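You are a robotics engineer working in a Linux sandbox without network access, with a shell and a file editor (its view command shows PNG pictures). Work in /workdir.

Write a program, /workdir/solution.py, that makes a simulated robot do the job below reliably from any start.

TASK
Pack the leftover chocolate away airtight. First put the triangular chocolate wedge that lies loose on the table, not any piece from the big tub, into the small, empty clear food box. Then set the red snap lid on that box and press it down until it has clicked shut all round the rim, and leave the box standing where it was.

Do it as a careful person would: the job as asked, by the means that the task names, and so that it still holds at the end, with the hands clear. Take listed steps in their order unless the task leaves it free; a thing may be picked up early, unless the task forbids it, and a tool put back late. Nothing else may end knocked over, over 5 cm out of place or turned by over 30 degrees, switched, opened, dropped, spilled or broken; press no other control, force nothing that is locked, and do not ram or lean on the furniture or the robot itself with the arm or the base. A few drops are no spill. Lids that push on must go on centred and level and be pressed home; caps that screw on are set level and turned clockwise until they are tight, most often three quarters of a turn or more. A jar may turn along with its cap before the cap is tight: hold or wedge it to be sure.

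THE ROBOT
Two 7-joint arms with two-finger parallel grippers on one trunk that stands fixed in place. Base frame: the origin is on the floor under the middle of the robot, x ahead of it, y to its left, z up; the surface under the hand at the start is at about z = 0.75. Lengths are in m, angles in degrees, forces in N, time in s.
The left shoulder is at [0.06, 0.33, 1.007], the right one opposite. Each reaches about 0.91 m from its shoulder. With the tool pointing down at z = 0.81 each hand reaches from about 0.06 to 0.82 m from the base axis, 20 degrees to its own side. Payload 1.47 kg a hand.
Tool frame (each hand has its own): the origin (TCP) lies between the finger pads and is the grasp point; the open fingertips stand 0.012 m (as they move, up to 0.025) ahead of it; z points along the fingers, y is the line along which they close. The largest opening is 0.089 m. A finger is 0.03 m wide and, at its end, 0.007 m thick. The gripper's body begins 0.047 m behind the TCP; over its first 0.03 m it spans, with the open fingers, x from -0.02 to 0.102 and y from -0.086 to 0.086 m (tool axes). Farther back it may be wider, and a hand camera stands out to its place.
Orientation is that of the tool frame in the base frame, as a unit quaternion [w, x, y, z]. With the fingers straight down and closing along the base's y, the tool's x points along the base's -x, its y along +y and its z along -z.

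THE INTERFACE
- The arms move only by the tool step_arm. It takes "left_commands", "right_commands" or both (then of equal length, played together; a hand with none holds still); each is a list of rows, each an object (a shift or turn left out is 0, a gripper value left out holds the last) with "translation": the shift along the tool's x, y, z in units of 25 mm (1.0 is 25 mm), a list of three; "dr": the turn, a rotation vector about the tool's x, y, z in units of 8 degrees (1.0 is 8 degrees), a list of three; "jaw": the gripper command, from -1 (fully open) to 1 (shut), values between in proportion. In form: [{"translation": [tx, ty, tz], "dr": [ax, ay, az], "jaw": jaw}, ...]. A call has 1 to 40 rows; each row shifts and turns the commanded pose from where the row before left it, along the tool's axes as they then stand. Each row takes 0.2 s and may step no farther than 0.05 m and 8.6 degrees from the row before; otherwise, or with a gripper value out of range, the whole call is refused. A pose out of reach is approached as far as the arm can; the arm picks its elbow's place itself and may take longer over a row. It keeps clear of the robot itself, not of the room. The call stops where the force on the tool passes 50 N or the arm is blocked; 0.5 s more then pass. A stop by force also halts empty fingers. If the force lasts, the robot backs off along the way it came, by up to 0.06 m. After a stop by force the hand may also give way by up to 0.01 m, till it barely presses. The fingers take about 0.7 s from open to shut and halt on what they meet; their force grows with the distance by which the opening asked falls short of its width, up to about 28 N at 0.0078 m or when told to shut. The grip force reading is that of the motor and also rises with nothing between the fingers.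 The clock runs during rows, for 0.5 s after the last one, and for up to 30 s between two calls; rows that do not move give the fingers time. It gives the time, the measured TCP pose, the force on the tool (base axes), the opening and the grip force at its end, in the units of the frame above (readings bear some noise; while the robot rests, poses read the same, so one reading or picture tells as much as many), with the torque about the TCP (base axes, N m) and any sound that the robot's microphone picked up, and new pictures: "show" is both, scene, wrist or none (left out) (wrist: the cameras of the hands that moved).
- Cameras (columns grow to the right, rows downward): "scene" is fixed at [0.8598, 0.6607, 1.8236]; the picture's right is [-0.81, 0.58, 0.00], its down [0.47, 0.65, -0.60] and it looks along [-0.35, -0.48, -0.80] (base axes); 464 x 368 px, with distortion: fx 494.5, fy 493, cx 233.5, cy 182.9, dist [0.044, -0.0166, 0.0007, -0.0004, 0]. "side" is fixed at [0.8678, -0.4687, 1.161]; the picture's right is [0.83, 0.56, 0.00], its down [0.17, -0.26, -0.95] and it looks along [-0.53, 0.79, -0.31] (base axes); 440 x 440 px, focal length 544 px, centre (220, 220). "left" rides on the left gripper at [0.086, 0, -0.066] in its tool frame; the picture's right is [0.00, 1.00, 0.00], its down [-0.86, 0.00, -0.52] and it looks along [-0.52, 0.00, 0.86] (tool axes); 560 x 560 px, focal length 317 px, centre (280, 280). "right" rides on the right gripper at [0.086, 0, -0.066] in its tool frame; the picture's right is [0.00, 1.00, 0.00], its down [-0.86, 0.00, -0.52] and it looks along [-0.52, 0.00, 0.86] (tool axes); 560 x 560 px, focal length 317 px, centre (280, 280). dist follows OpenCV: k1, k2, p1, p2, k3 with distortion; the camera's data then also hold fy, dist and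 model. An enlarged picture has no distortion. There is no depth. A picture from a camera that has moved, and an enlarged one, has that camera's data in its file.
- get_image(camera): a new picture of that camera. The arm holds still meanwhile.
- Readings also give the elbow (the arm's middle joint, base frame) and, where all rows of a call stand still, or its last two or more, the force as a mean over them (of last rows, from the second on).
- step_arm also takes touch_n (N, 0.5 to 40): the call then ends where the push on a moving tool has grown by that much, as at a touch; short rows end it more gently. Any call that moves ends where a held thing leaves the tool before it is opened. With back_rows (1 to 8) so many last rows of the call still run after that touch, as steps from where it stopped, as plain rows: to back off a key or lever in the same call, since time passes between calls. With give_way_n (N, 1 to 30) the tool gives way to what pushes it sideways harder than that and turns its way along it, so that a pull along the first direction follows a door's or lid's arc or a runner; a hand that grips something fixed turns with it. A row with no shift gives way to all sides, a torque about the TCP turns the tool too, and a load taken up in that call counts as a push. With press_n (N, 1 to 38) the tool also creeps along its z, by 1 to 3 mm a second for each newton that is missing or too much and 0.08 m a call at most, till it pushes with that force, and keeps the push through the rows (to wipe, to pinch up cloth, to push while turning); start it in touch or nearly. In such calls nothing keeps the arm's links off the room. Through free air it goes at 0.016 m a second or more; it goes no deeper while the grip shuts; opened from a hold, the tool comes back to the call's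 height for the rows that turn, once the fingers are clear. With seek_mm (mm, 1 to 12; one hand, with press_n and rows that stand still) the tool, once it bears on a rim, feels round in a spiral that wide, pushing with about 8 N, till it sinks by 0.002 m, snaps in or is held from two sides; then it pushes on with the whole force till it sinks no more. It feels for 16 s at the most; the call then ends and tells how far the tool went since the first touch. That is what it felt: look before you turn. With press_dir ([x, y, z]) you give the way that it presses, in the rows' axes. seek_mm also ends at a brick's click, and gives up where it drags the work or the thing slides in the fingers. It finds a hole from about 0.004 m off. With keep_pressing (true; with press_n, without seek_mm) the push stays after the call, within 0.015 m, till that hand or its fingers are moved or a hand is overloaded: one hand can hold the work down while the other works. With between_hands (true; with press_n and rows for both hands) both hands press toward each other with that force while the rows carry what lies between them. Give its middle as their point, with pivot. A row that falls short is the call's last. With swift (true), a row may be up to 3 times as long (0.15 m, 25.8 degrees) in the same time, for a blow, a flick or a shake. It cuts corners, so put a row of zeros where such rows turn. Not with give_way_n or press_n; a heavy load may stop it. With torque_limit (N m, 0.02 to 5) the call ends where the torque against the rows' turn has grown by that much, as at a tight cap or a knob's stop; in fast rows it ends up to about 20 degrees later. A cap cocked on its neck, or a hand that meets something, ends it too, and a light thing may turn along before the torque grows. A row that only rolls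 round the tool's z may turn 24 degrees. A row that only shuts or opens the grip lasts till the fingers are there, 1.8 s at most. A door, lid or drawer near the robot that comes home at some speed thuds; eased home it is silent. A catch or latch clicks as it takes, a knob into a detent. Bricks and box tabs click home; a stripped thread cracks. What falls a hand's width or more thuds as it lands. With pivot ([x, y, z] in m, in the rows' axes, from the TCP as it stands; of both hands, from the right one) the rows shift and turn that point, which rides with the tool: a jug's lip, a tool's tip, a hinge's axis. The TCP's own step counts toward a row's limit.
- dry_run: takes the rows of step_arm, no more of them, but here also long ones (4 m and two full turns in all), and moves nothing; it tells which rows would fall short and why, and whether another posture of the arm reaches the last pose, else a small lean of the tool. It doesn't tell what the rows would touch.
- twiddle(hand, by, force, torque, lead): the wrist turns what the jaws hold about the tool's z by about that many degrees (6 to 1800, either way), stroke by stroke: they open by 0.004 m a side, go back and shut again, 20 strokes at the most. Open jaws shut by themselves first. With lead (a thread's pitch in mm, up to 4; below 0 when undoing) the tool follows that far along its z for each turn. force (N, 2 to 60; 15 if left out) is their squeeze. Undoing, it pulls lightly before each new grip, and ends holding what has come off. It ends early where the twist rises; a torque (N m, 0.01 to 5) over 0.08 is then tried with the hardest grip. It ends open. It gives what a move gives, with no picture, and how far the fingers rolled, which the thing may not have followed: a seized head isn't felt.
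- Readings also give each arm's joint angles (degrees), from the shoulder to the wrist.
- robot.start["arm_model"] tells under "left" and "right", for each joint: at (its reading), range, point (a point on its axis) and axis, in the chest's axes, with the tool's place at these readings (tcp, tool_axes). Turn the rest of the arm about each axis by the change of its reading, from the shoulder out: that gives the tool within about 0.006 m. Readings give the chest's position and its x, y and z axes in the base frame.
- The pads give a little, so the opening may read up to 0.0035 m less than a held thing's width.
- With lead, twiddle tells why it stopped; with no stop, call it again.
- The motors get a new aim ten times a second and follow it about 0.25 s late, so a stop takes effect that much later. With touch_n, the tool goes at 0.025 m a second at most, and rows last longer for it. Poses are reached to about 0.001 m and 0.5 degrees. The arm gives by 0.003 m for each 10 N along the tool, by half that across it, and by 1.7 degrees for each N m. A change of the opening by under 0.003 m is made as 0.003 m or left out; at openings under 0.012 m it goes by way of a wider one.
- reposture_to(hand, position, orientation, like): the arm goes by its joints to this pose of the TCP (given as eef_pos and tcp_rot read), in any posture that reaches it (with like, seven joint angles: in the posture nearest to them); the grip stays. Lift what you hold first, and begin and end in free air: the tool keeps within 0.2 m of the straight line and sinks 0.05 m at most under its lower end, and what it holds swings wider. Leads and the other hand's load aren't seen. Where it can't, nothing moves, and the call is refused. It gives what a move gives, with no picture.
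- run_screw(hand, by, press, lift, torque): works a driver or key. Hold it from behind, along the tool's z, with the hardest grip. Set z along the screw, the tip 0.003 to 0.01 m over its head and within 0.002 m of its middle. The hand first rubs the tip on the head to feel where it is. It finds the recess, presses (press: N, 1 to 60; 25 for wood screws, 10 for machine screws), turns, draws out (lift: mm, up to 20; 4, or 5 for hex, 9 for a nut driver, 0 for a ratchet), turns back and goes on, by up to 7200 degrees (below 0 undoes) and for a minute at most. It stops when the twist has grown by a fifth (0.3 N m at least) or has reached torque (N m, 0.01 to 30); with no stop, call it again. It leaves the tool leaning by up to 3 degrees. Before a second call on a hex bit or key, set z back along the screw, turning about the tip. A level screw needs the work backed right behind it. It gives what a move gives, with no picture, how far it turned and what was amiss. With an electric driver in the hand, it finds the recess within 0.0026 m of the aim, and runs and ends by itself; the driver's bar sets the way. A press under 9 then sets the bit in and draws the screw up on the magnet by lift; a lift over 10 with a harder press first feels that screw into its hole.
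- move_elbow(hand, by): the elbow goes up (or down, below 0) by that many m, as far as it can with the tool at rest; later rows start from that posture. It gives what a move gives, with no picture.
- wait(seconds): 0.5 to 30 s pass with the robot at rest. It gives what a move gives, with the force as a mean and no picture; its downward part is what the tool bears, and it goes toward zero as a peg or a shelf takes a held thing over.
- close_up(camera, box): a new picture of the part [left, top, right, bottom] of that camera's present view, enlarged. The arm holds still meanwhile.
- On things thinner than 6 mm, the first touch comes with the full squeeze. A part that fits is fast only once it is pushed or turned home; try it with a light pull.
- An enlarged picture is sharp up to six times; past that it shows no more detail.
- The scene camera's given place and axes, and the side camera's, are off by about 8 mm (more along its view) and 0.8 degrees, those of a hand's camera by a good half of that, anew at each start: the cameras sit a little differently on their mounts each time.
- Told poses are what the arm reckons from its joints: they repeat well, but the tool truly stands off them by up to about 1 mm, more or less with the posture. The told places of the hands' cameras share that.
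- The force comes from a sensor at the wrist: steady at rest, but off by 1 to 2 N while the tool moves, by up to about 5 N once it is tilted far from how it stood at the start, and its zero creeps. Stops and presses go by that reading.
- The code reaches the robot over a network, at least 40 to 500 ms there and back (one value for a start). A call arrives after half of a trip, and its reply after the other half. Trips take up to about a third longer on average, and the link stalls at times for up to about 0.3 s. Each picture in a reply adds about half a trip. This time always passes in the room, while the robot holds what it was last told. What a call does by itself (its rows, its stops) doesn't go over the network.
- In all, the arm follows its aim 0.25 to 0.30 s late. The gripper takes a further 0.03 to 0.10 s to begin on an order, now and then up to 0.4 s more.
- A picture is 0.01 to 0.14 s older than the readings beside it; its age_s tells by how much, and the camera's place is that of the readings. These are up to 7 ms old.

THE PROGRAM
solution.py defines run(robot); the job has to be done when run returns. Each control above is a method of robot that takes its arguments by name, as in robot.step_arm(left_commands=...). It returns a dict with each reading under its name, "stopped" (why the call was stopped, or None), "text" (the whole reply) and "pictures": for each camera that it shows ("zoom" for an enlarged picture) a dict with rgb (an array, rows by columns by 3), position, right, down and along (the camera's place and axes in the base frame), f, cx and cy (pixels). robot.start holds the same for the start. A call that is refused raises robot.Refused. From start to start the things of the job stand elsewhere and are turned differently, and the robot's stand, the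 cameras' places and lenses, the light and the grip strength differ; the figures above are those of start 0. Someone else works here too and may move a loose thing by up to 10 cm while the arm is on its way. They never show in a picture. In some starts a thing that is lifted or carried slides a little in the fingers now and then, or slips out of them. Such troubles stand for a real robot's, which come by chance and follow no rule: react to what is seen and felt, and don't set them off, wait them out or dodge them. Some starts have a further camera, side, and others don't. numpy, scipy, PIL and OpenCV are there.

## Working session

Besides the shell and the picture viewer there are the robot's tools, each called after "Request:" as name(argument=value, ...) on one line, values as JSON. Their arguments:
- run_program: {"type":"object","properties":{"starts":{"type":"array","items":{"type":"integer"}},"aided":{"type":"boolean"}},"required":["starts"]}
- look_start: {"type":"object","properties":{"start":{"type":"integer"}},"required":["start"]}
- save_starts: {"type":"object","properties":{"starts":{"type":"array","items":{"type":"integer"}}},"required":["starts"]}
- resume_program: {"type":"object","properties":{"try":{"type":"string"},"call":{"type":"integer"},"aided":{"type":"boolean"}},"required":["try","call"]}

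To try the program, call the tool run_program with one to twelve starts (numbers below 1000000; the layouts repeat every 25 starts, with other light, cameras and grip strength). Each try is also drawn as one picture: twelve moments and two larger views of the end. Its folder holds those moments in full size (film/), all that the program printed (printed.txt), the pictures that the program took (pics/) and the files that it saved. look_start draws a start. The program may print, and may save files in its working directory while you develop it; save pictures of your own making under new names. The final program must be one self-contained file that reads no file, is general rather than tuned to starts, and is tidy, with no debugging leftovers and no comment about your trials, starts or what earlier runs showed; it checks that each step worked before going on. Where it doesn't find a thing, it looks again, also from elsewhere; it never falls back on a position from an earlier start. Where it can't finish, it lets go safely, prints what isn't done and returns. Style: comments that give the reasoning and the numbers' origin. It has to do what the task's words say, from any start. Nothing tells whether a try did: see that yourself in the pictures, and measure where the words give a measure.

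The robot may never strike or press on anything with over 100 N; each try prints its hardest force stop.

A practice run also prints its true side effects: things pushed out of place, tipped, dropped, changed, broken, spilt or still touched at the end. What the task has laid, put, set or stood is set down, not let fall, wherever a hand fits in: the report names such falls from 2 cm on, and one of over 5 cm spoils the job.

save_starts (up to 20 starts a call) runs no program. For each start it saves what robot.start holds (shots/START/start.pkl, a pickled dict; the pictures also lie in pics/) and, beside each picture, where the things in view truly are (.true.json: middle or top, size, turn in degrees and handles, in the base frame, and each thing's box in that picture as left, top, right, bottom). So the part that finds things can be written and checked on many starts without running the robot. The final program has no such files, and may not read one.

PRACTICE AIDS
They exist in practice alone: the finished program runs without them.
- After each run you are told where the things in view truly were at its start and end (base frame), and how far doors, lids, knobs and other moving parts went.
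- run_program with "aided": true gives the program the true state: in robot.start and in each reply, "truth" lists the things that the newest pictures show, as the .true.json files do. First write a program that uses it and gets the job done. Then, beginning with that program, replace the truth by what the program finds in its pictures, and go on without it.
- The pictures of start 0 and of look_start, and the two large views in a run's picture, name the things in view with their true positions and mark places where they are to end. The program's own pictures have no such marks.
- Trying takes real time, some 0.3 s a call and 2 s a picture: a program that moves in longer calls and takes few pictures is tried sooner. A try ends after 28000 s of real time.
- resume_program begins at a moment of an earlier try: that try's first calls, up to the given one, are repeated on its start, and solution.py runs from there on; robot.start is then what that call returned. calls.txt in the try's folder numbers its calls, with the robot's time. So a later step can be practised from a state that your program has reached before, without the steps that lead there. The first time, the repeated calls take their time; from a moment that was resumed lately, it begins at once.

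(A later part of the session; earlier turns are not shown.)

```bash
cd /workdir; ls; ls dev runs; cat dev/lib.py; cat dev/mk.sh
```

```text
dev
pics
runs
shots
solution.py
start0
view
dev:
e1.py
e10.py
e11.py
e12.py
e13.py
e14.py
e2.py
e3.py
e4.py
e5.py
e6.py
e7.py
e8.py
e9.py
lib.py
m12.npy
mk.sh
mont.py
mont2.py
shape.py
summ.py
t1.py
tile.py

runs:
003_start18
004_start1
005_start1
006_start21
007_start21
008_start7
009_start7
010_start7
011_start7
012_start7
013_start7
014_start7
015_start7
016_start7
017_start7
018_start7
019_start7
020_start7
021_start12
import numpy as np, cv2, pickle, json
from scipy.spatial.transform import Rotation as Rot

def quat2R(q): return Rot.from_quat([q[1],q[2],q[3],q[0]]).as_matrix()
def R2quat(R):
    x,y,z,w=Rot.from_matrix(R).as_quat(); return [float(w),float(x),float(y),float(z)]
def Rz(a): return Rot.from_euler('z',a,degrees=True).as_matrix()
def Rx(a): return Rot.from_euler('x',a,degrees=True).as_matrix()
def Ry(a): return Rot.from_euler('y',a,degrees=True).as_matrix()
DOWN=np.diag([-1.,1,-1])
def down(yaw): return Rz(yaw)@DOWN
class Bot:
    def __init__(s,robot):
        s.r=robot; s.last=robot.start; s.n=0; s.truth={}
        s.upd(robot.start)
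        if "arm_model" in robot.start: s.arm={h:Arm(robot.start,h) for h in ("left","right")}
    def upd(s,o):
        s.last={**s.last,**o}
        for t in (o.get('truth') or []) if isinstance(o.get('truth'),list) else (o.get('truth') or {}).get('things',[]): s.truth[t['name']]=t
        return o
    def pos(s,h): return np.array(s.last[h+'_eef_pos'])
    def R(s,h): return quat2R(s.last[h+'_tcp_rot'])
    def F(s,h): return np.array(s.last[h+'_wrist_force'])
    def w(s,h): return s.last[h+'_gripper_width']
    def rows(s,h,p,R,step=0.04,turn=8,jaw=None,n=None,p0=None,R0=None):
        p0=s.pos(h) if p0 is None else p0; R0=s.R(h) if R0 is None else R0
        p=np.array(p,float); R=R0 if R is None else R
        rv=Rot.from_matrix(R0.T@R).as_rotvec()
        n=n or max(1,int(np.ceil(np.linalg.norm(p-p0)/step)),int(np.ceil(np.degrees(np.linalg.norm(rv))/turn)))
        out=[];Rk=R0
        for k in range(n):
            row={'translation':(Rk.T@(p-p0)/n/0.025).tolist(),'dr':(np.degrees(rv)/n/8).tolist()}
            if jaw is not None: row['jaw']=float(jaw)
            out.append(row); Rk=Rk@Rot.from_rotvec(rv/n).as_matrix()
        return out
    def step(s,h,rows,**k):
        return s.upd(s.r.step_arm(**{h+'_commands':rows},**k))
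    def move(s,h,p,R=None,step=0.04,turn=8,jaw=None,hold=0,**k):
        rows=s.rows(h,p,R,step,turn,jaw)+[{}]*hold
        rows=[r if r else {'translation':[0,0,0]} for r in rows]
        while len(rows)>40:
            o=s.step(h,rows[:40],**k); rows=rows[40:]
            if o['stopped']: return o
        return s.step(h,rows,**k)
    def grip(s,h,w):
        j=float(np.clip(1-2*w/0.089,-1,1))
        return s.step(h,[{'jaw':j}])
    def img(s,cam,name=None):
        o=s.upd(s.r.get_image(camera=cam)); p=o['pictures'][cam] if 'pictures' in o else o[cam]
        if name: s.save(p,name)
        return p
    def zoom(s,cam,box,name=None):
        o=s.upd(s.r.close_up(camera=cam,box=[int(b) for b in box])); p=o['pictures']['zoom']
        if name: s.save(p,name)
        return p
    def save(s,p,name):
        cv2.imwrite(name+'.png',p['rgb'][...,::-1])
        pickle.dump({**p,'truth':dict(s.truth),'last':{k:v for k,v in s.last.items() if k.startswith(('left_','right_'))}},open(name+'.pkl','wb'))
    def say(s,h,tag=''):
        l=s.last
        print(tag,'t',l['t'],h,np.round(s.pos(h),4),np.round(Rot.from_matrix(s.R(h)@DOWN).as_rotvec(degrees=True),1),'F',l[h+'_wrist_force'],'T',l[h+'_torque'],'w',s.w(h),l[h+'_gripper_force'],'stop',(l['stopped'] or '')[:70])
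def proj(p,X):
    d=np.asarray(X,float)-p['position']
    z=d@p['along']
    return np.stack([p['cx']+p['f']*(d@p['right'])/z,p['cy']+p.get('fy',p['f'])*(d@p['down'])/z],-1)

class Arm:
    def __init__(s,start,h):
        m=start['arm_model'][h]; s.h=h
        A=np.array(start['chest axes']).T; c=np.array(start['chest position'])
        s.q0=np.radians(m['at']); s.lim=np.radians(m['range'])
        s.pt=np.array(m['point'])@A.T+c; s.ax=np.array(m['axis'])@A.T
        s.ax/=np.linalg.norm(s.ax,axis=1)[:,None]
        s.tcp=A@np.array(m['tcp'])+c; s.Rt=Rot.from_matrix(A@np.array(m['tool_axes']).T).as_matrix()
        s.K=[np.array([[0,-a[2],a[1]],[a[2],0,-a[0]],[-a[1],a[0],0]]) for a in s.ax]
    def fk(s,q):
        R=np.eye(3);t=np.zeros(3);P=[];Ax=[]
        for K,a,p,d in zip(s.K,s.ax,s.pt,q-s.q0):
            P.append(R@p+t);Ax.append(R@a)
            r=np.eye(3)+np.sin(d)*K+(1-np.cos(d))*K@K
            t=t+R@(p-r@p);R=R@r
        return R@s.tcp+t,R@s.Rt,np.array(P),np.array(Ax)
    def seed(s,p,R):
        d=np.array(p)-0.25*R[:,2]-s.pt[0]; az=np.arctan2(d[1],d[0])
        best=None
        for j7 in np.radians(np.arange(-170,171,20)):
            q=np.array([az*np.sign(s.ax[0][2]),0.4,0,1.9,0,1.5,j7])
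            e=np.trace(s.fk(q)[1].T@R)
            if best is None or e>best[0]: best=(e,q)
        return best[1]
    def ik(s,p,R,q=None,it=40):
        q=s.seed(p,R) if q is None else q.copy()
        for _ in range(it):
            x,Rx_,P,Ax=s.fk(q)
            e=np.r_[p-x,0.3*Rot.from_matrix(R@Rx_.T).as_rotvec()]
            J=np.r_[np.cross(Ax,x-P).T,0.3*Ax.T]
            J=np.r_[J,[[0,0,0.02,0,0,0,0]]]; e7=np.r_[e,-0.02*q[2]]
            dq=np.linalg.solve(J.T@J+1e-4*np.eye(7),J.T@e7)
            dq*=min(1,0.3/max(1e-9,np.abs(dq).max()))
            q=np.clip(q+dq,s.lim[:,0],s.lim[:,1])
            if np.abs(dq).max()<1e-4: break
        return q,np.linalg.norm(e)
def tiplen(w): return float(np.interp(w,[0,0.015,0.03,0.05,0.07,0.089],[0.0245,0.0253,0.0252,0.023,0.0187,0.0123]))
def repo(b,h,p,R):
    q,e=b.arm[h].ik(np.array(p,float),R)
    print('repo',h,np.round(np.degrees(q)),round(e,4))
    return b.upd(b.r.reposture_to(hand=h,position=[float(x) for x in p],orientation=R2quat(R),like=np.degrees(q).tolist()))
def snd(o):
    for l in o['text'].split('\n'):
        if not l.startswith(('t:','left_','right_','chest','right joints','left joints','stopped in row')): print('   >',l[:200])
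def brief(t): return (t['name'],t['centre'],t['yaw'],t['tilt'],t['foot_top_z'])
def zs(b,name,X,r=60,cam='side'):
    p=b.img(cam); uv=proj(p,X); H,W=p['rgb'].shape[:2]; u=np.clip(uv,r,[W-r,H-r]); b.zoom(cam,[u[0]-r,u[1]-r,u[0]+r,u[1]+r],name); print(name,[brief(b.truth[k]) for k in ('lid','food box')])
def up(b,h,z):
    for _ in range(3):
        p=b.pos(h)
        if abs(p[2]-z)<0.002: break
        snd(b.move(h,[p[0],p[1],z],b.R(h),step=0.01))
def presstest(b,h,R,pts,forces=(4,8,12,16,24)):
    for i,(dx,dy) in enumerate(pts):
        B=np.array(b.truth['food box']['centre']); byaw=b.truth['food box']['yaw']
        c=np.array([B[0],B[1],0.86])+Rz(byaw)@[dx,dy,0]
        b.move(h,c,R); b.move(h,c-[0,0,0.008],R)
        o=b.move(h,c-[0,0,0.04],R,step=0.001,touch_n=2); snd(o); z=[b.pos(h)[2]]
        for f in forces:
            o=b.step(h,[{'translation':[0,0,0]}]*6,press_n=f); z.append(b.pos(h)[2])
            if 'heard' in o['text']: print('at',f,o.get('heard'))
        up(b,h,0.86); b.img(h)
        print((dx,dy),np.round(z,4),brief(b.truth['lid'])[1:],brief(b.truth['food box'])[1:4])
def pulltest(b,h):
    b.img(h); t=b.truth['lid']
    L=np.array(t['centre']); yaw=t['yaw']+90
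    out=Rz(yaw)@np.array([-1.,0,0]); R=Rz(yaw)@down(-90); half=0.049
    g=np.array([L[0],L[1],L[2]+0.005+0.0252])+out*(half-0.007)
    b.move(h,g+[0,0,0.02],R,jaw=1-2*0.028/0.089)
    b.move(h,g+[0,0,0.006],R)
    b.move(h,g-[0,0,0.004],R,step=0.001,touch_n=2)
    snd(b.grip(h,0))
    snd(b.move(h,g+[0,0,0.007],R,step=0.002)); b.img(h); print('pull',b.F(h),brief(b.truth['lid'])[1:],brief(b.truth['food box'])[1:4])
    snd(b.move(h,g+[0,0,0.0005],R,step=0.002)); snd(b.grip(h,0.028)); up(b,h,0.86); b.grip(h,0); b.img(h)
    print('after',brief(b.truth['lid'])[1:],brief(b.truth['food box'])[1:4])
CAM=np.array([0.086,0,-0.066])
def campose(X,dist,yaw,lean):
    """tool pose whose camera looks at X from dist, lean degrees off the vertical (31.2: tool upright)"""
    R=down(yaw)@Ry(31.2-lean)
    along=R@np.array([-0.518,0,0.855])
    return np.array(X)-dist*along-R@CAM,R
#!/bin/bash
cd /workdir; cat dev/lib.py "$@" > solution.py
```

```bash
cd /workdir; cat dev/shape.py; cat solution.py | tail -120
```

```text
import sys; sys.path.insert(0,'dev')
from lib import *
from scipy.optimize import least_squares
from scipy.ndimage import map_coordinates, gaussian_filter1d
def loop(a,b,r,z):
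    P=[];N=[]
    for sx,sy,a0 in ((1,1,0),(-1,1,90),(-1,-1,180),(1,-1,270)):
        for t in np.radians(a0+np.arange(7.5,90,15)):
            n=np.array([np.cos(t),np.sin(t)]); P.append(np.array([sx*(a-r),sy*(b-r)])+r*n); N.append(n)
    for s in (1,-1):
        for u in np.linspace(-0.95,0.95,28): P.append([u*(a-r),s*b]); N.append([0,s])
        for u in np.linspace(-0.9,0.9,12): P.append([s*a,u*(b-r)]); N.append([s,0])
    P=np.array(P);N=np.array(N,float)
    return np.c_[P,np.full(len(P),z)],np.c_[N,np.zeros(len(P))]
def cam(p,m):
    A=np.c_[p['right'],p['down'],p['along']]; A=Rot.from_matrix(A).as_matrix()
    return p['position']+A@m[:3],A@Rot.from_rotvec(m[3:]).as_matrix()
def pj(p,m,X):
    c,A=cam(p,m); d=(X-c)@A
    return np.c_[p['cx']-.5+p['f']*d[:,0]/d[:,2],p['cy']-.5+p['f']*d[:,1]/d[:,2]]
def sil(p,m,loops,pose):
    R=Rz(pose[2]); t=np.array([pose[0],pose[1],0.75])
    U=np.array([pj(p,m,P@R.T+t) for P,N in loops]); P,N=loops[0]
    T=np.cross([0,0,1],N); d=pj(p,m,(P+1e-4*T)@R.T+t)-U[0]; n=np.c_[-d[:,1],d[:,0]]; n/=np.linalg.norm(n,axis=1)[:,None]
    k=np.argmax((U*n).sum(2),0)
    return U[k,np.arange(len(k))],n,k
def edges(ch,u,n,L,sign=1):
    s=np.arange(-L-3,L+3.01,0.5); S=u[:,None]+s[None,:,None]*n[:,None]
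    t=np.c_[-n[:,1],n[:,0]]
    V=sum(map_coordinates(ch,[(S+k*t[:,None])[...,1],(S+k*t[:,None])[...,0]],order=1,mode='nearest') for k in (-2,-1,0,1,2))/5
    G=-sign*gaussian_filter1d(V,1.5,axis=1,order=1)[:,6:-6]*2; s=s[6:-6]
    k=np.clip(G.argmax(1),1,len(s)-2); i=np.arange(len(k)); a,b,c=G[i,k-1],G[i,k],G[i,k+1]
    off=s[k]+0.25*np.clip((a-c)/np.minimum(a-2*b+c,-1e-6),-2,2)
    ok=(u.min(1)>L)&(u.max(1)<ch.shape[0]-L)&(b>2)
    return off,ok
def study(names,hand_chan,mk,s0,pose0,sign=1,m0=None,tag='x',fixm=False):
    pics=[pickle.load(open(n,'rb')) for n in names]; chs=[hand_chan(p['rgb'].astype(np.float32)) for p in pics]
    x=np.r_[np.zeros(6) if m0 is None else m0,pose0,s0]; x0=x.copy()
    for L in ((30,20,12,6,4,3,3) if m0 is None else (6,4,3,3)):
        obs=[]
        for p,ch in zip(pics,chs):
            u,n,k=sil(p,x[:6],mk(x[9:]),x[6:9]); off,ok=edges(ch,u,n,L,sign); obs.append((u+off[:,None]*n,ok))
        def res(x):
            r=[]
            for p,(m,ok) in zip(pics,obs):
                u,n,k=sil(p,x[:6],mk(x[9:]),x[6:9]); r.append(((u-m)*n).sum(1)[ok])
            return np.r_[np.concatenate(r),(x[:6]-x0[:6])/np.array([.004]*3+[.008]*3)*(1000 if fixm else 0.3),(x[9:]-s0)/(0.0001 if L>10 else 0.01),(x[6:9]-pose0)/[0.001,0.001,1]*(1000 if fixm else 0)]
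        o=least_squares(res,x,loss='soft_l1',f_scale=max(0.5,L/10),x_scale=np.r_[[.001]*3,[.003]*3,.001,.001,.3,[.001]*len(s0)]); x=o.x
    print('mount mm',np.round(x[:3]*1000,2),'deg',np.round(np.degrees(x[3:6]),2),'pose',np.round(x[6:9],4),'shape',np.round(x[9:]*1000,2),'med',np.median(np.abs(o.fun)))
    ims=[]
    for p,(m,ok) in zip(pics,obs):
        u,n,k=sil(p,x[:6],mk(x[9:]),x[6:9]); im=cv2.resize(p['rgb'][...,::-1],None,fx=2,fy=2)
        print('   ',np.round(np.percentile(((u-m)*n).sum(1)[ok],[10,50,90]),2),ok.sum(),np.bincount(k))
        for q in u: cv2.circle(im,tuple(np.round(q*2+.5).astype(int)),2,(0,255,0),-1)
        ims.append(im)
    cv2.imwrite(f'view/fit_{tag}.png',np.hstack(ims[:2]) )
    return x
if __name__=='__main__':
    D='runs/021_start12/'
    B=[D+f'food{i}z.pkl' for i in range(6)]
    x=study(B,lambda i:i.min(2),lambda s:[loop(s[0],s[1],s[2],s[3]),loop(s[0],s[1],s[2],s[4]),loop(s[0]-0.0015,s[1]-0.0015,s[2]-0.0015,0.061)],np.array([.081,.045,.022,.0595,.057]),np.array([0.451,0.043,92.]),tag='box')
    print('inner'); study(B[:2],lambda i:i.min(2),lambda s:[loop(s[0],s[1],s[2],0.060)],np.array([.0765,.0405,.018]),x[6:9],sign=-1,m0=x[:6],fixm=True,tag='in')
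    print('floor'); study(B[:2],lambda i:i.min(2),lambda s:[loop(s[0],s[1],s[2],0.003)],np.array([.072,.036,.016]),x[6:9],m0=x[:6],fixm=True,tag='fl')
    Ls=[D+f'lid{i}z.pkl' for i in range(5)]
    def mk(s):
        out=[loop(s[0],s[1],s[2],s[3]),loop(s[0],s[1],s[2],s[4]),loop(s[0]-s[5],s[1]-s[5],s[2]-s[5],0.027)]
        P,N=out[0]; tab=np.abs(N[:,0])>0.95
        Q=P.copy(); Q[tab,0]=np.sign(Q[tab,0])*s[6]; Q[tab,2]=s[7]; Q2=Q.copy(); Q2[tab,2]=s[8]
        return out+[(Q,N),(Q2,N)]
    y=study(Ls,lambda i:i[...,0]-i[...,1],mk,np.array([.084,.049,.026,.010,.024,.003,.085,0.0,0.02]),np.array([0.55,-0.14,-90.]),tag='lid')
    y=study(Ls,lambda i:i[...,0],mk,np.array([.084,.049,.026,.010,.024,.003,.085,0.0,0.02]),np.array([0.55,-0.14,-90.]),tag='lid')
    np.save('dev/m12.npy',x[:6])
    def img(s,cam,name=None):
        o=s.upd(s.r.get_image(camera=cam)); p=o['pictures'][cam] if 'pictures' in o else o[cam]
        if name: s.save(p,name)
        return p
    def zoom(s,cam,box,name=None):
        o=s.upd(s.r.close_up(camera=cam,box=[int(b) for b in box])); p=o['pictures']['zoom']
        if name: s.save(p,name)
        return p
    def save(s,p,name):
        cv2.imwrite(name+'.png',p['rgb'][...,::-1])
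        pickle.dump({**p,'truth':dict(s.truth),'last':{k:v for k,v in s.last.items() if k.startswith(('left_','right_'))}},open(name+'.pkl','wb'))
    def say(s,h,tag=''):
        l=s.last
        print(tag,'t',l['t'],h,np.round(s.pos(h),4),np.round(Rot.from_matrix(s.R(h)@DOWN).as_rotvec(degrees=True),1),'F',l[h+'_wrist_force'],'T',l[h+'_torque'],'w',s.w(h),l[h+'_gripper_force'],'stop',(l['stopped'] or '')[:70])
def proj(p,X):
    d=np.asarray(X,float)-p['position']
    z=d@p['along']
    return np.stack([p['cx']+p['f']*(d@p['right'])/z,p['cy']+p.get('fy',p['f'])*(d@p['down'])/z],-1)

class Arm:
    def __init__(s,start,h):
        m=start['arm_model'][h]; s.h=h
        A=np.array(start['chest axes']).T; c=np.array(start['chest position'])
        s.q0=np.radians(m['at']); s.lim=np.radians(m['range'])
        s.pt=np.array(m['point'])@A.T+c; s.ax=np.array(m['axis'])@A.T
        s.ax/=np.linalg.norm(s.ax,axis=1)[:,None]
        s.tcp=A@np.array(m['tcp'])+c; s.Rt=Rot.from_matrix(A@np.array(m['tool_axes']).T).as_matrix()
        s.K=[np.array([[0,-a[2],a[1]],[a[2],0,-a[0]],[-a[1],a[0],0]]) for a in s.ax]
    def fk(s,q):
        R=np.eye(3);t=np.zeros(3);P=[];Ax=[]
        for K,a,p,d in zip(s.K,s.ax,s.pt,q-s.q0):
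            P.append(R@p+t);Ax.append(R@a)
            r=np.eye(3)+np.sin(d)*K+(1-np.cos(d))*K@K
            t=t+R@(p-r@p);R=R@r
        return R@s.tcp+t,R@s.Rt,np.array(P),np.array(Ax)
    def seed(s,p,R):
        d=np.array(p)-0.25*R[:,2]-s.pt[0]; az=np.arctan2(d[1],d[0])
        best=None
        for j7 in np.radians(np.arange(-170,171,20)):
            q=np.array([az*np.sign(s.ax[0][2]),0.4,0,1.9,0,1.5,j7])
            e=np.trace(s.fk(q)[1].T@R)
            if best is None or e>best[0]: best=(e,q)
        return best[1]
    def ik(s,p,R,q=None,it=40):
        q=s.seed(p,R) if q is None else q.copy()
        for _ in range(it):
            x,Rx_,P,Ax=s.fk(q)
            e=np.r_[p-x,0.3*Rot.from_matrix(R@Rx_.T).as_rotvec()]
            J=np.r_[np.cross(Ax,x-P).T,0.3*Ax.T]
            J=np.r_[J,[[0,0,0.02,0,0,0,0]]]; e7=np.r_[e,-0.02*q[2]]
            dq=np.linalg.solve(J.T@J+1e-4*np.eye(7),J.T@e7)
            dq*=min(1,0.3/max(1e-9,np.abs(dq).max()))
            q=np.clip(q+dq,s.lim[:,0],s.lim[:,1])
            if np.abs(dq).max()<1e-4: break
        return q,np.linalg.norm(e)
def tiplen(w): return float(np.interp(w,[0,0.015,0.03,0.05,0.07,0.089],[0.0245,0.0253,0.0252,0.023,0.0187,0.0123]))
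def repo(b,h,p,R):
    q,e=b.arm[h].ik(np.array(p,float),R)
    print('repo',h,np.round(np.degrees(q)),round(e,4))
    return b.upd(b.r.reposture_to(hand=h,position=[float(x) for x in p],orientation=R2quat(R),like=np.degrees(q).tolist()))
def snd(o):
    for l in o['text'].split('\n'):
        if not l.startswith(('t:','left_','right_','chest','right joints','left joints','stopped in row')): print('   >',l[:200])
def brief(t): return (t['name'],t['centre'],t['yaw'],t['tilt'],t['foot_top_z'])
def zs(b,name,X,r=60,cam='side'):
    p=b.img(cam); uv=proj(p,X); H,W=p['rgb'].shape[:2]; u=np.clip(uv,r,[W-r,H-r]); b.zoom(cam,[u[0]-r,u[1]-r,u[0]+r,u[1]+r],name); print(name,[brief(b.truth[k]) for k in ('lid','food box')])
def up(b,h,z):
    for _ in range(3):
        p=b.pos(h)
        if abs(p[2]-z)<0.002: break
        snd(b.move(h,[p[0],p[1],z],b.R(h),step=0.01))
def presstest(b,h,R,pts,forces=(4,8,12,16,24)):
    for i,(dx,dy) in enumerate(pts):
        B=np.array(b.truth['food box']['centre']); byaw=b.truth['food box']['yaw']
        c=np.array([B[0],B[1],0.86])+Rz(byaw)@[dx,dy,0]
        b.move(h,c,R); b.move(h,c-[0,0,0.008],R)
        o=b.move(h,c-[0,0,0.04],R,step=0.001,touch_n=2); snd(o); z=[b.pos(h)[2]]
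        for f in forces:
            o=b.step(h,[{'translation':[0,0,0]}]*6,press_n=f); z.append(b.pos(h)[2])
            if 'heard' in o['text']: print('at',f,o.get('heard'))
        up(b,h,0.86); b.img(h)
        print((dx,dy),np.round(z,4),brief(b.truth['lid'])[1:],brief(b.truth['food box'])[1:4])
def pulltest(b,h):
    b.img(h); t=b.truth['lid']
    L=np.array(t['centre']); yaw=t['yaw']+90
    out=Rz(yaw)@np.array([-1.,0,0]); R=Rz(yaw)@down(-90); half=0.049
    g=np.array([L[0],L[1],L[2]+0.005+0.0252])+out*(half-0.007)
    b.move(h,g+[0,0,0.02],R,jaw=1-2*0.028/0.089)
    b.move(h,g+[0,0,0.006],R)
    b.move(h,g-[0,0,0.004],R,step=0.001,touch_n=2)
    snd(b.grip(h,0))
    snd(b.move(h,g+[0,0,0.007],R,step=0.002)); b.img(h); print('pull',b.F(h),brief(b.truth['lid'])[1:],brief(b.truth['food box'])[1:4])
    snd(b.move(h,g+[0,0,0.0005],R,step=0.002)); snd(b.grip(h,0.028)); up(b,h,0.86); b.grip(h,0); b.img(h)
    print('after',brief(b.truth['lid'])[1:],brief(b.truth['food box'])[1:4])
CAM=np.array([0.086,0,-0.066])
def campose(X,dist,yaw,lean):
    """tool pose whose camera looks at X from dist, lean degrees off the vertical (31.2: tool upright)"""
    R=down(yaw)@Ry(31.2-lean)
    along=R@np.array([-0.518,0,0.855])
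    return np.array(X)-dist*along-R@CAM,R
def run(robot):
    b=Bot(robot); T=dict(b.truth); h='left'
    repo(b,'right',[0.35,-0.5,1.05],down(180))
    for name,z,d in (('food box',0.8,0.22),('chocolate wedge',0.765,0.19)):
        X=np.array(T[name]['centre']); X[2]=z
        for i,(yaw,lean) in enumerate(((180,0),(90,0),(180,40),(100,45),(-110,45),(40,31))):
            p,R=campose(X,d,yaw,lean)
            repo(b,h,p+[0,0,0.05],R); b.move(h,p,R)
            b.img(h,name[:4]+str(i))
            r=140 if name=='food box' else 80
            b.zoom(h,[280-r,280-r,280+r,280+r],name[:4]+str(i)+'z')
            b.move(h,p+[0,0,0.05],R)
    repo(b,h,[0.35,0.5,1.05],down(180)); h='right'
    X=np.array(T['lid']['centre'])
    for i,(yaw,lean) in enumerate(((180,0),(-90,0),(180,40),(-90,45),(110,55),(-140,60))):
        p,R=campose(X,0.22,yaw,lean)
        repo(b,h,p+[0,0,0.05],R); b.move(h,p,R)
        b.img(h,'lid'+str(i)); r=140
        b.zoom(h,[280-r,280-r,280+r,280+r],'lid'+str(i)+'z')
        b.move(h,p+[0,0,0.05],R)
```

View /workdir/start0/pics/000_scene.png

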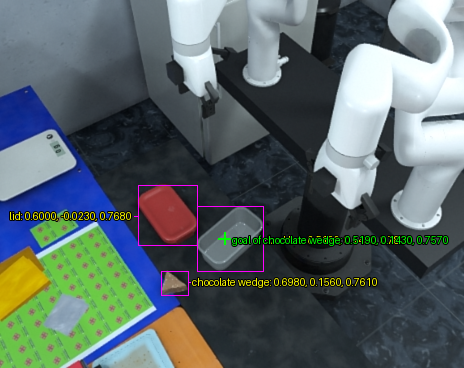

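```bash
cd /workdir; cat dev/tile.py; python dev/tile.py view/a.png 4 480 runs/021_start12/food{0,2,3,4}z.png runs/021_start12/choc{0,2,3,4}z.png runs/021_start12/lid{0,2,3,4}z.png; cat shots/12/pics/*scene*.true.json | head -c 3000; cat runs/021_start12/printed.txt
```

```text
import cv2,numpy as np,sys
# tile.py out cols size files...
out,cols,size=sys.argv[1],int(sys.argv[2]),int(sys.argv[3])
ims=[]
for f in sys.argv[4:]:
    i=cv2.imread(f); k=size/max(i.shape[:2]); i=cv2.resize(i,None,fx=k,fy=k,interpolation=cv2.INTER_CUBIC if k>1 else cv2.INTER_AREA)
    c=np.zeros((size,size,3),np.uint8); c[:i.shape[0],:i.shape[1]]=i[:size,:size]
    c=(255*(c/255.)**0.75).astype(np.uint8)
    cv2.putText(c,'/'.join(f.split('/')[-2:])[-34:],(5,16),0,0.5,(0,255,255),1); ims.append(c)
while len(ims)%cols: ims.append(np.zeros_like(ims[0]))
cv2.imwrite(out,np.vstack([np.hstack(ims[i:i+cols]) for i in range(0,len(ims),cols)]))
{"time_s": 0.0, "things": [{"name": "chocolate wedge", "centre": [0.603, 0.267, 0.761], "size": [0.053, 0.068, 0.023], "yaw": -103.0, "tilt": 0, "foot_top_z": [0.75, 0.773], "box": [254, 313, 282, 348]}, {"name": "food box", "centre": [0.451, 0.043, 0.78], "size": [0.162, 0.09, 0.061], "yaw": 92.0, "tilt": 0, "foot_top_z": [0.75, 0.811], "box": [193, 177, 263, 240]}, {"name": "lid", "centre": [0.55, -0.14, 0.768], "size": [0.17, 0.098, 0.017], "yaw": -90.0, "tilt": 0, "foot_top_z": [0.76, 0.777], "box": [111, 169, 178, 226]}]}repo right [-30. -28.  -0. 130.   0.  78. -30.] 0.0
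repo left [ 46. -16.  -0. 141. -37.  38.  73.] 0.0
repo left [ 21.  -8.   0. 132.  38.  51. -92.] 0.0
repo left [31. 16.  0. 95.  5. 76. 30.] 0.0
repo left [ 44.  20.  -0.  90.  -8.  81. -34.] 0.0
repo left [ 24.   0.   0. 119.  16.  61.  86.] 0.0
repo left [  39.    2.    0.  114.    0.   64. -101.] 0.0
repo left [  5.  -1.   0. 143. -22.   8.  26.] 0.0
repo left [  -9.   21.    0.  103.   34.   65. -116.] 0.0
repo left [ 6. 30.  0. 84.  1. 74.  6.] 0.0
repo left [ 15.  24.  -0.  95. -14.  67. -59.] 0.0
repo left [-2. 23.  0. 96. 14. 66. 62.] 0.0
repo left [   7.   16.    0.  106.    0.   58. -133.] 0.0
repo left [-30. -28.  -0. 130.  -0.  78. -30.] 0.0
repo right [ 24.  -8.   0. 142. -36.  21.  55.] 0.0
repo right [   6.    8.    0.  117.   37.   58. -106.] 0.0
repo right [18. 28. -0. 84.  3. 77. 18.] 0.0
repo right [ 31.  22.  -0.  93. -12.  72. -54.] 0.0
repo right [  4.  19.   0. 102.  25.  68.  63.] 0.0
repo right [ 27.  67.  -0.  21.  -7. 119. -15.] 0.0232
Traceback (most recent call last):
  File "solution.py", line 164, in run
    repo(b,h,p+[0,0,0.05],R); b.move(h,p,R)
    ~~~~^^^^^^^^^^^^^^^^^^^^
  File "solution.py", line 107, in repo
    return b.upd(b.r.reposture_to(hand=h,position=[float(x) for x in p],orientation=R2quat(R),like=np.degrees(q).tolist()))
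                 ~~~~~~~~~~~~~~~~^^^^^^^^^^^^^^^^^^^^^^^^^^^^^^^^^^^^^^^^^^^^^^^^^^^^^^^^^^^^^^^^^^^^^^^^^^^^^^^^^^^^^^^^^
Refused: it found no way there; nothing moved
```

View /workdir/view/a.png

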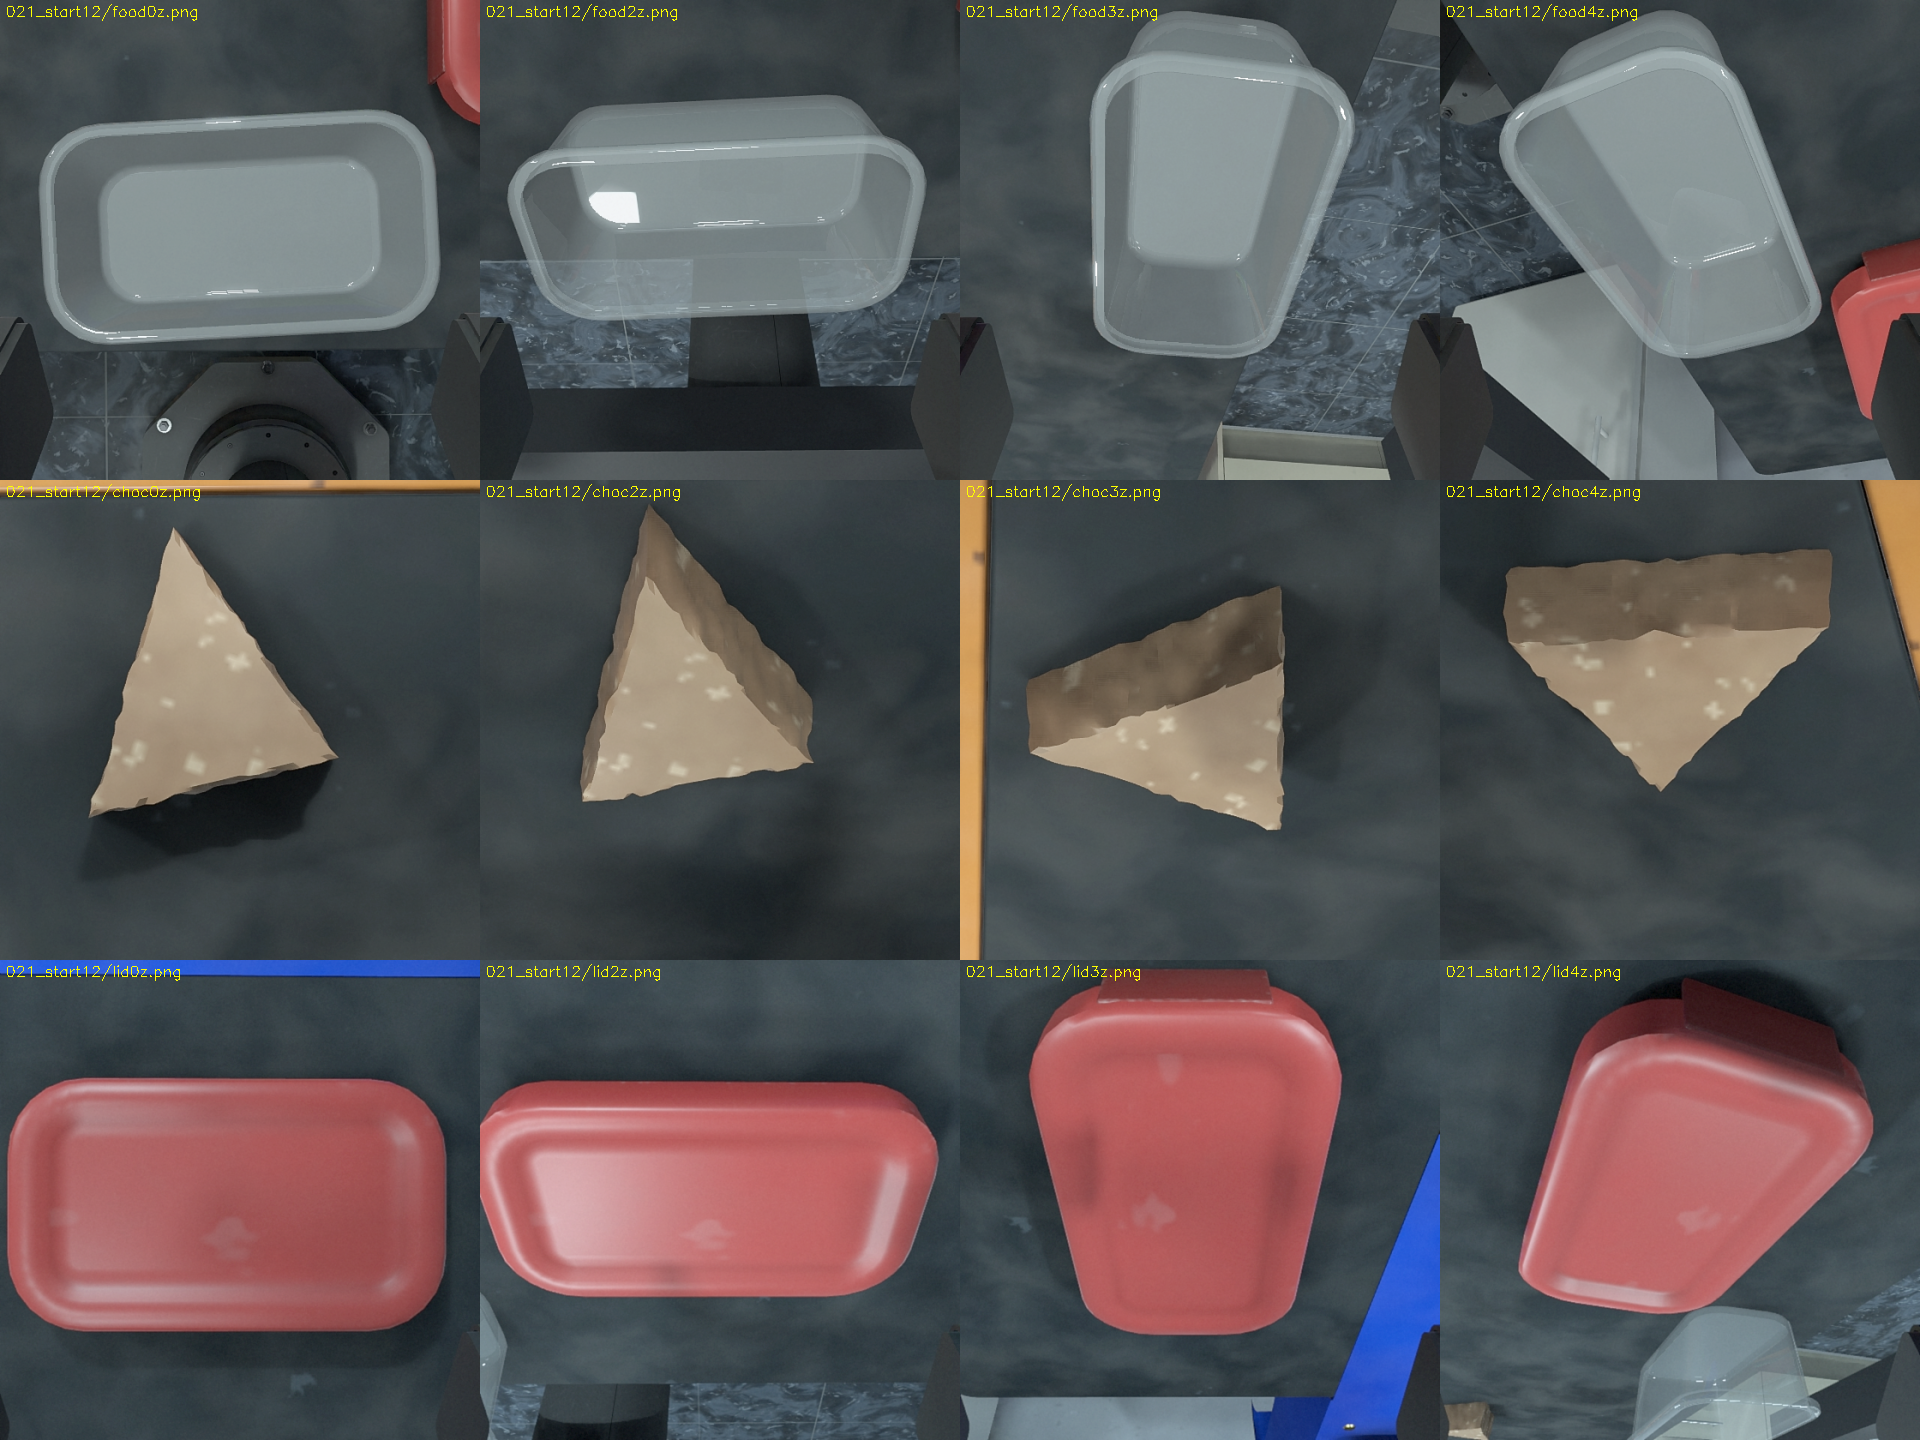

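```bash
cd /workdir; python - <<'E'
import pickle,cv2,numpy as np
ims=[]
for s in (12,0,1,2,3,4):
    d=pickle.load(open(f'shots/{s}/start.pkl','rb'))
    row=[]
    for h in ('left','right'):
        im=d[h]['rgb'][...,::-1][280:560].copy()
        im=(255*(im/255.)**0.6).astype(np.uint8)
        im=cv2.resize(im,None,fx=1.5,fy=1.5)
        cv2.putText(im,f'{s} {h}',(5,16),0,0.5,(0,255,255),1)
        for x in range(0,840,105): cv2.line(im,(x,0),(x,10),(0,255,0))
        row.append(im)
    ims.append(np.hstack(row))
cv2.imwrite('view/a.png',np.vstack(ims[:4]))
E
```

```text
Traceback (most recent call last):
  File "<stdin>", line 7, in <module>
KeyError: 'left'
```

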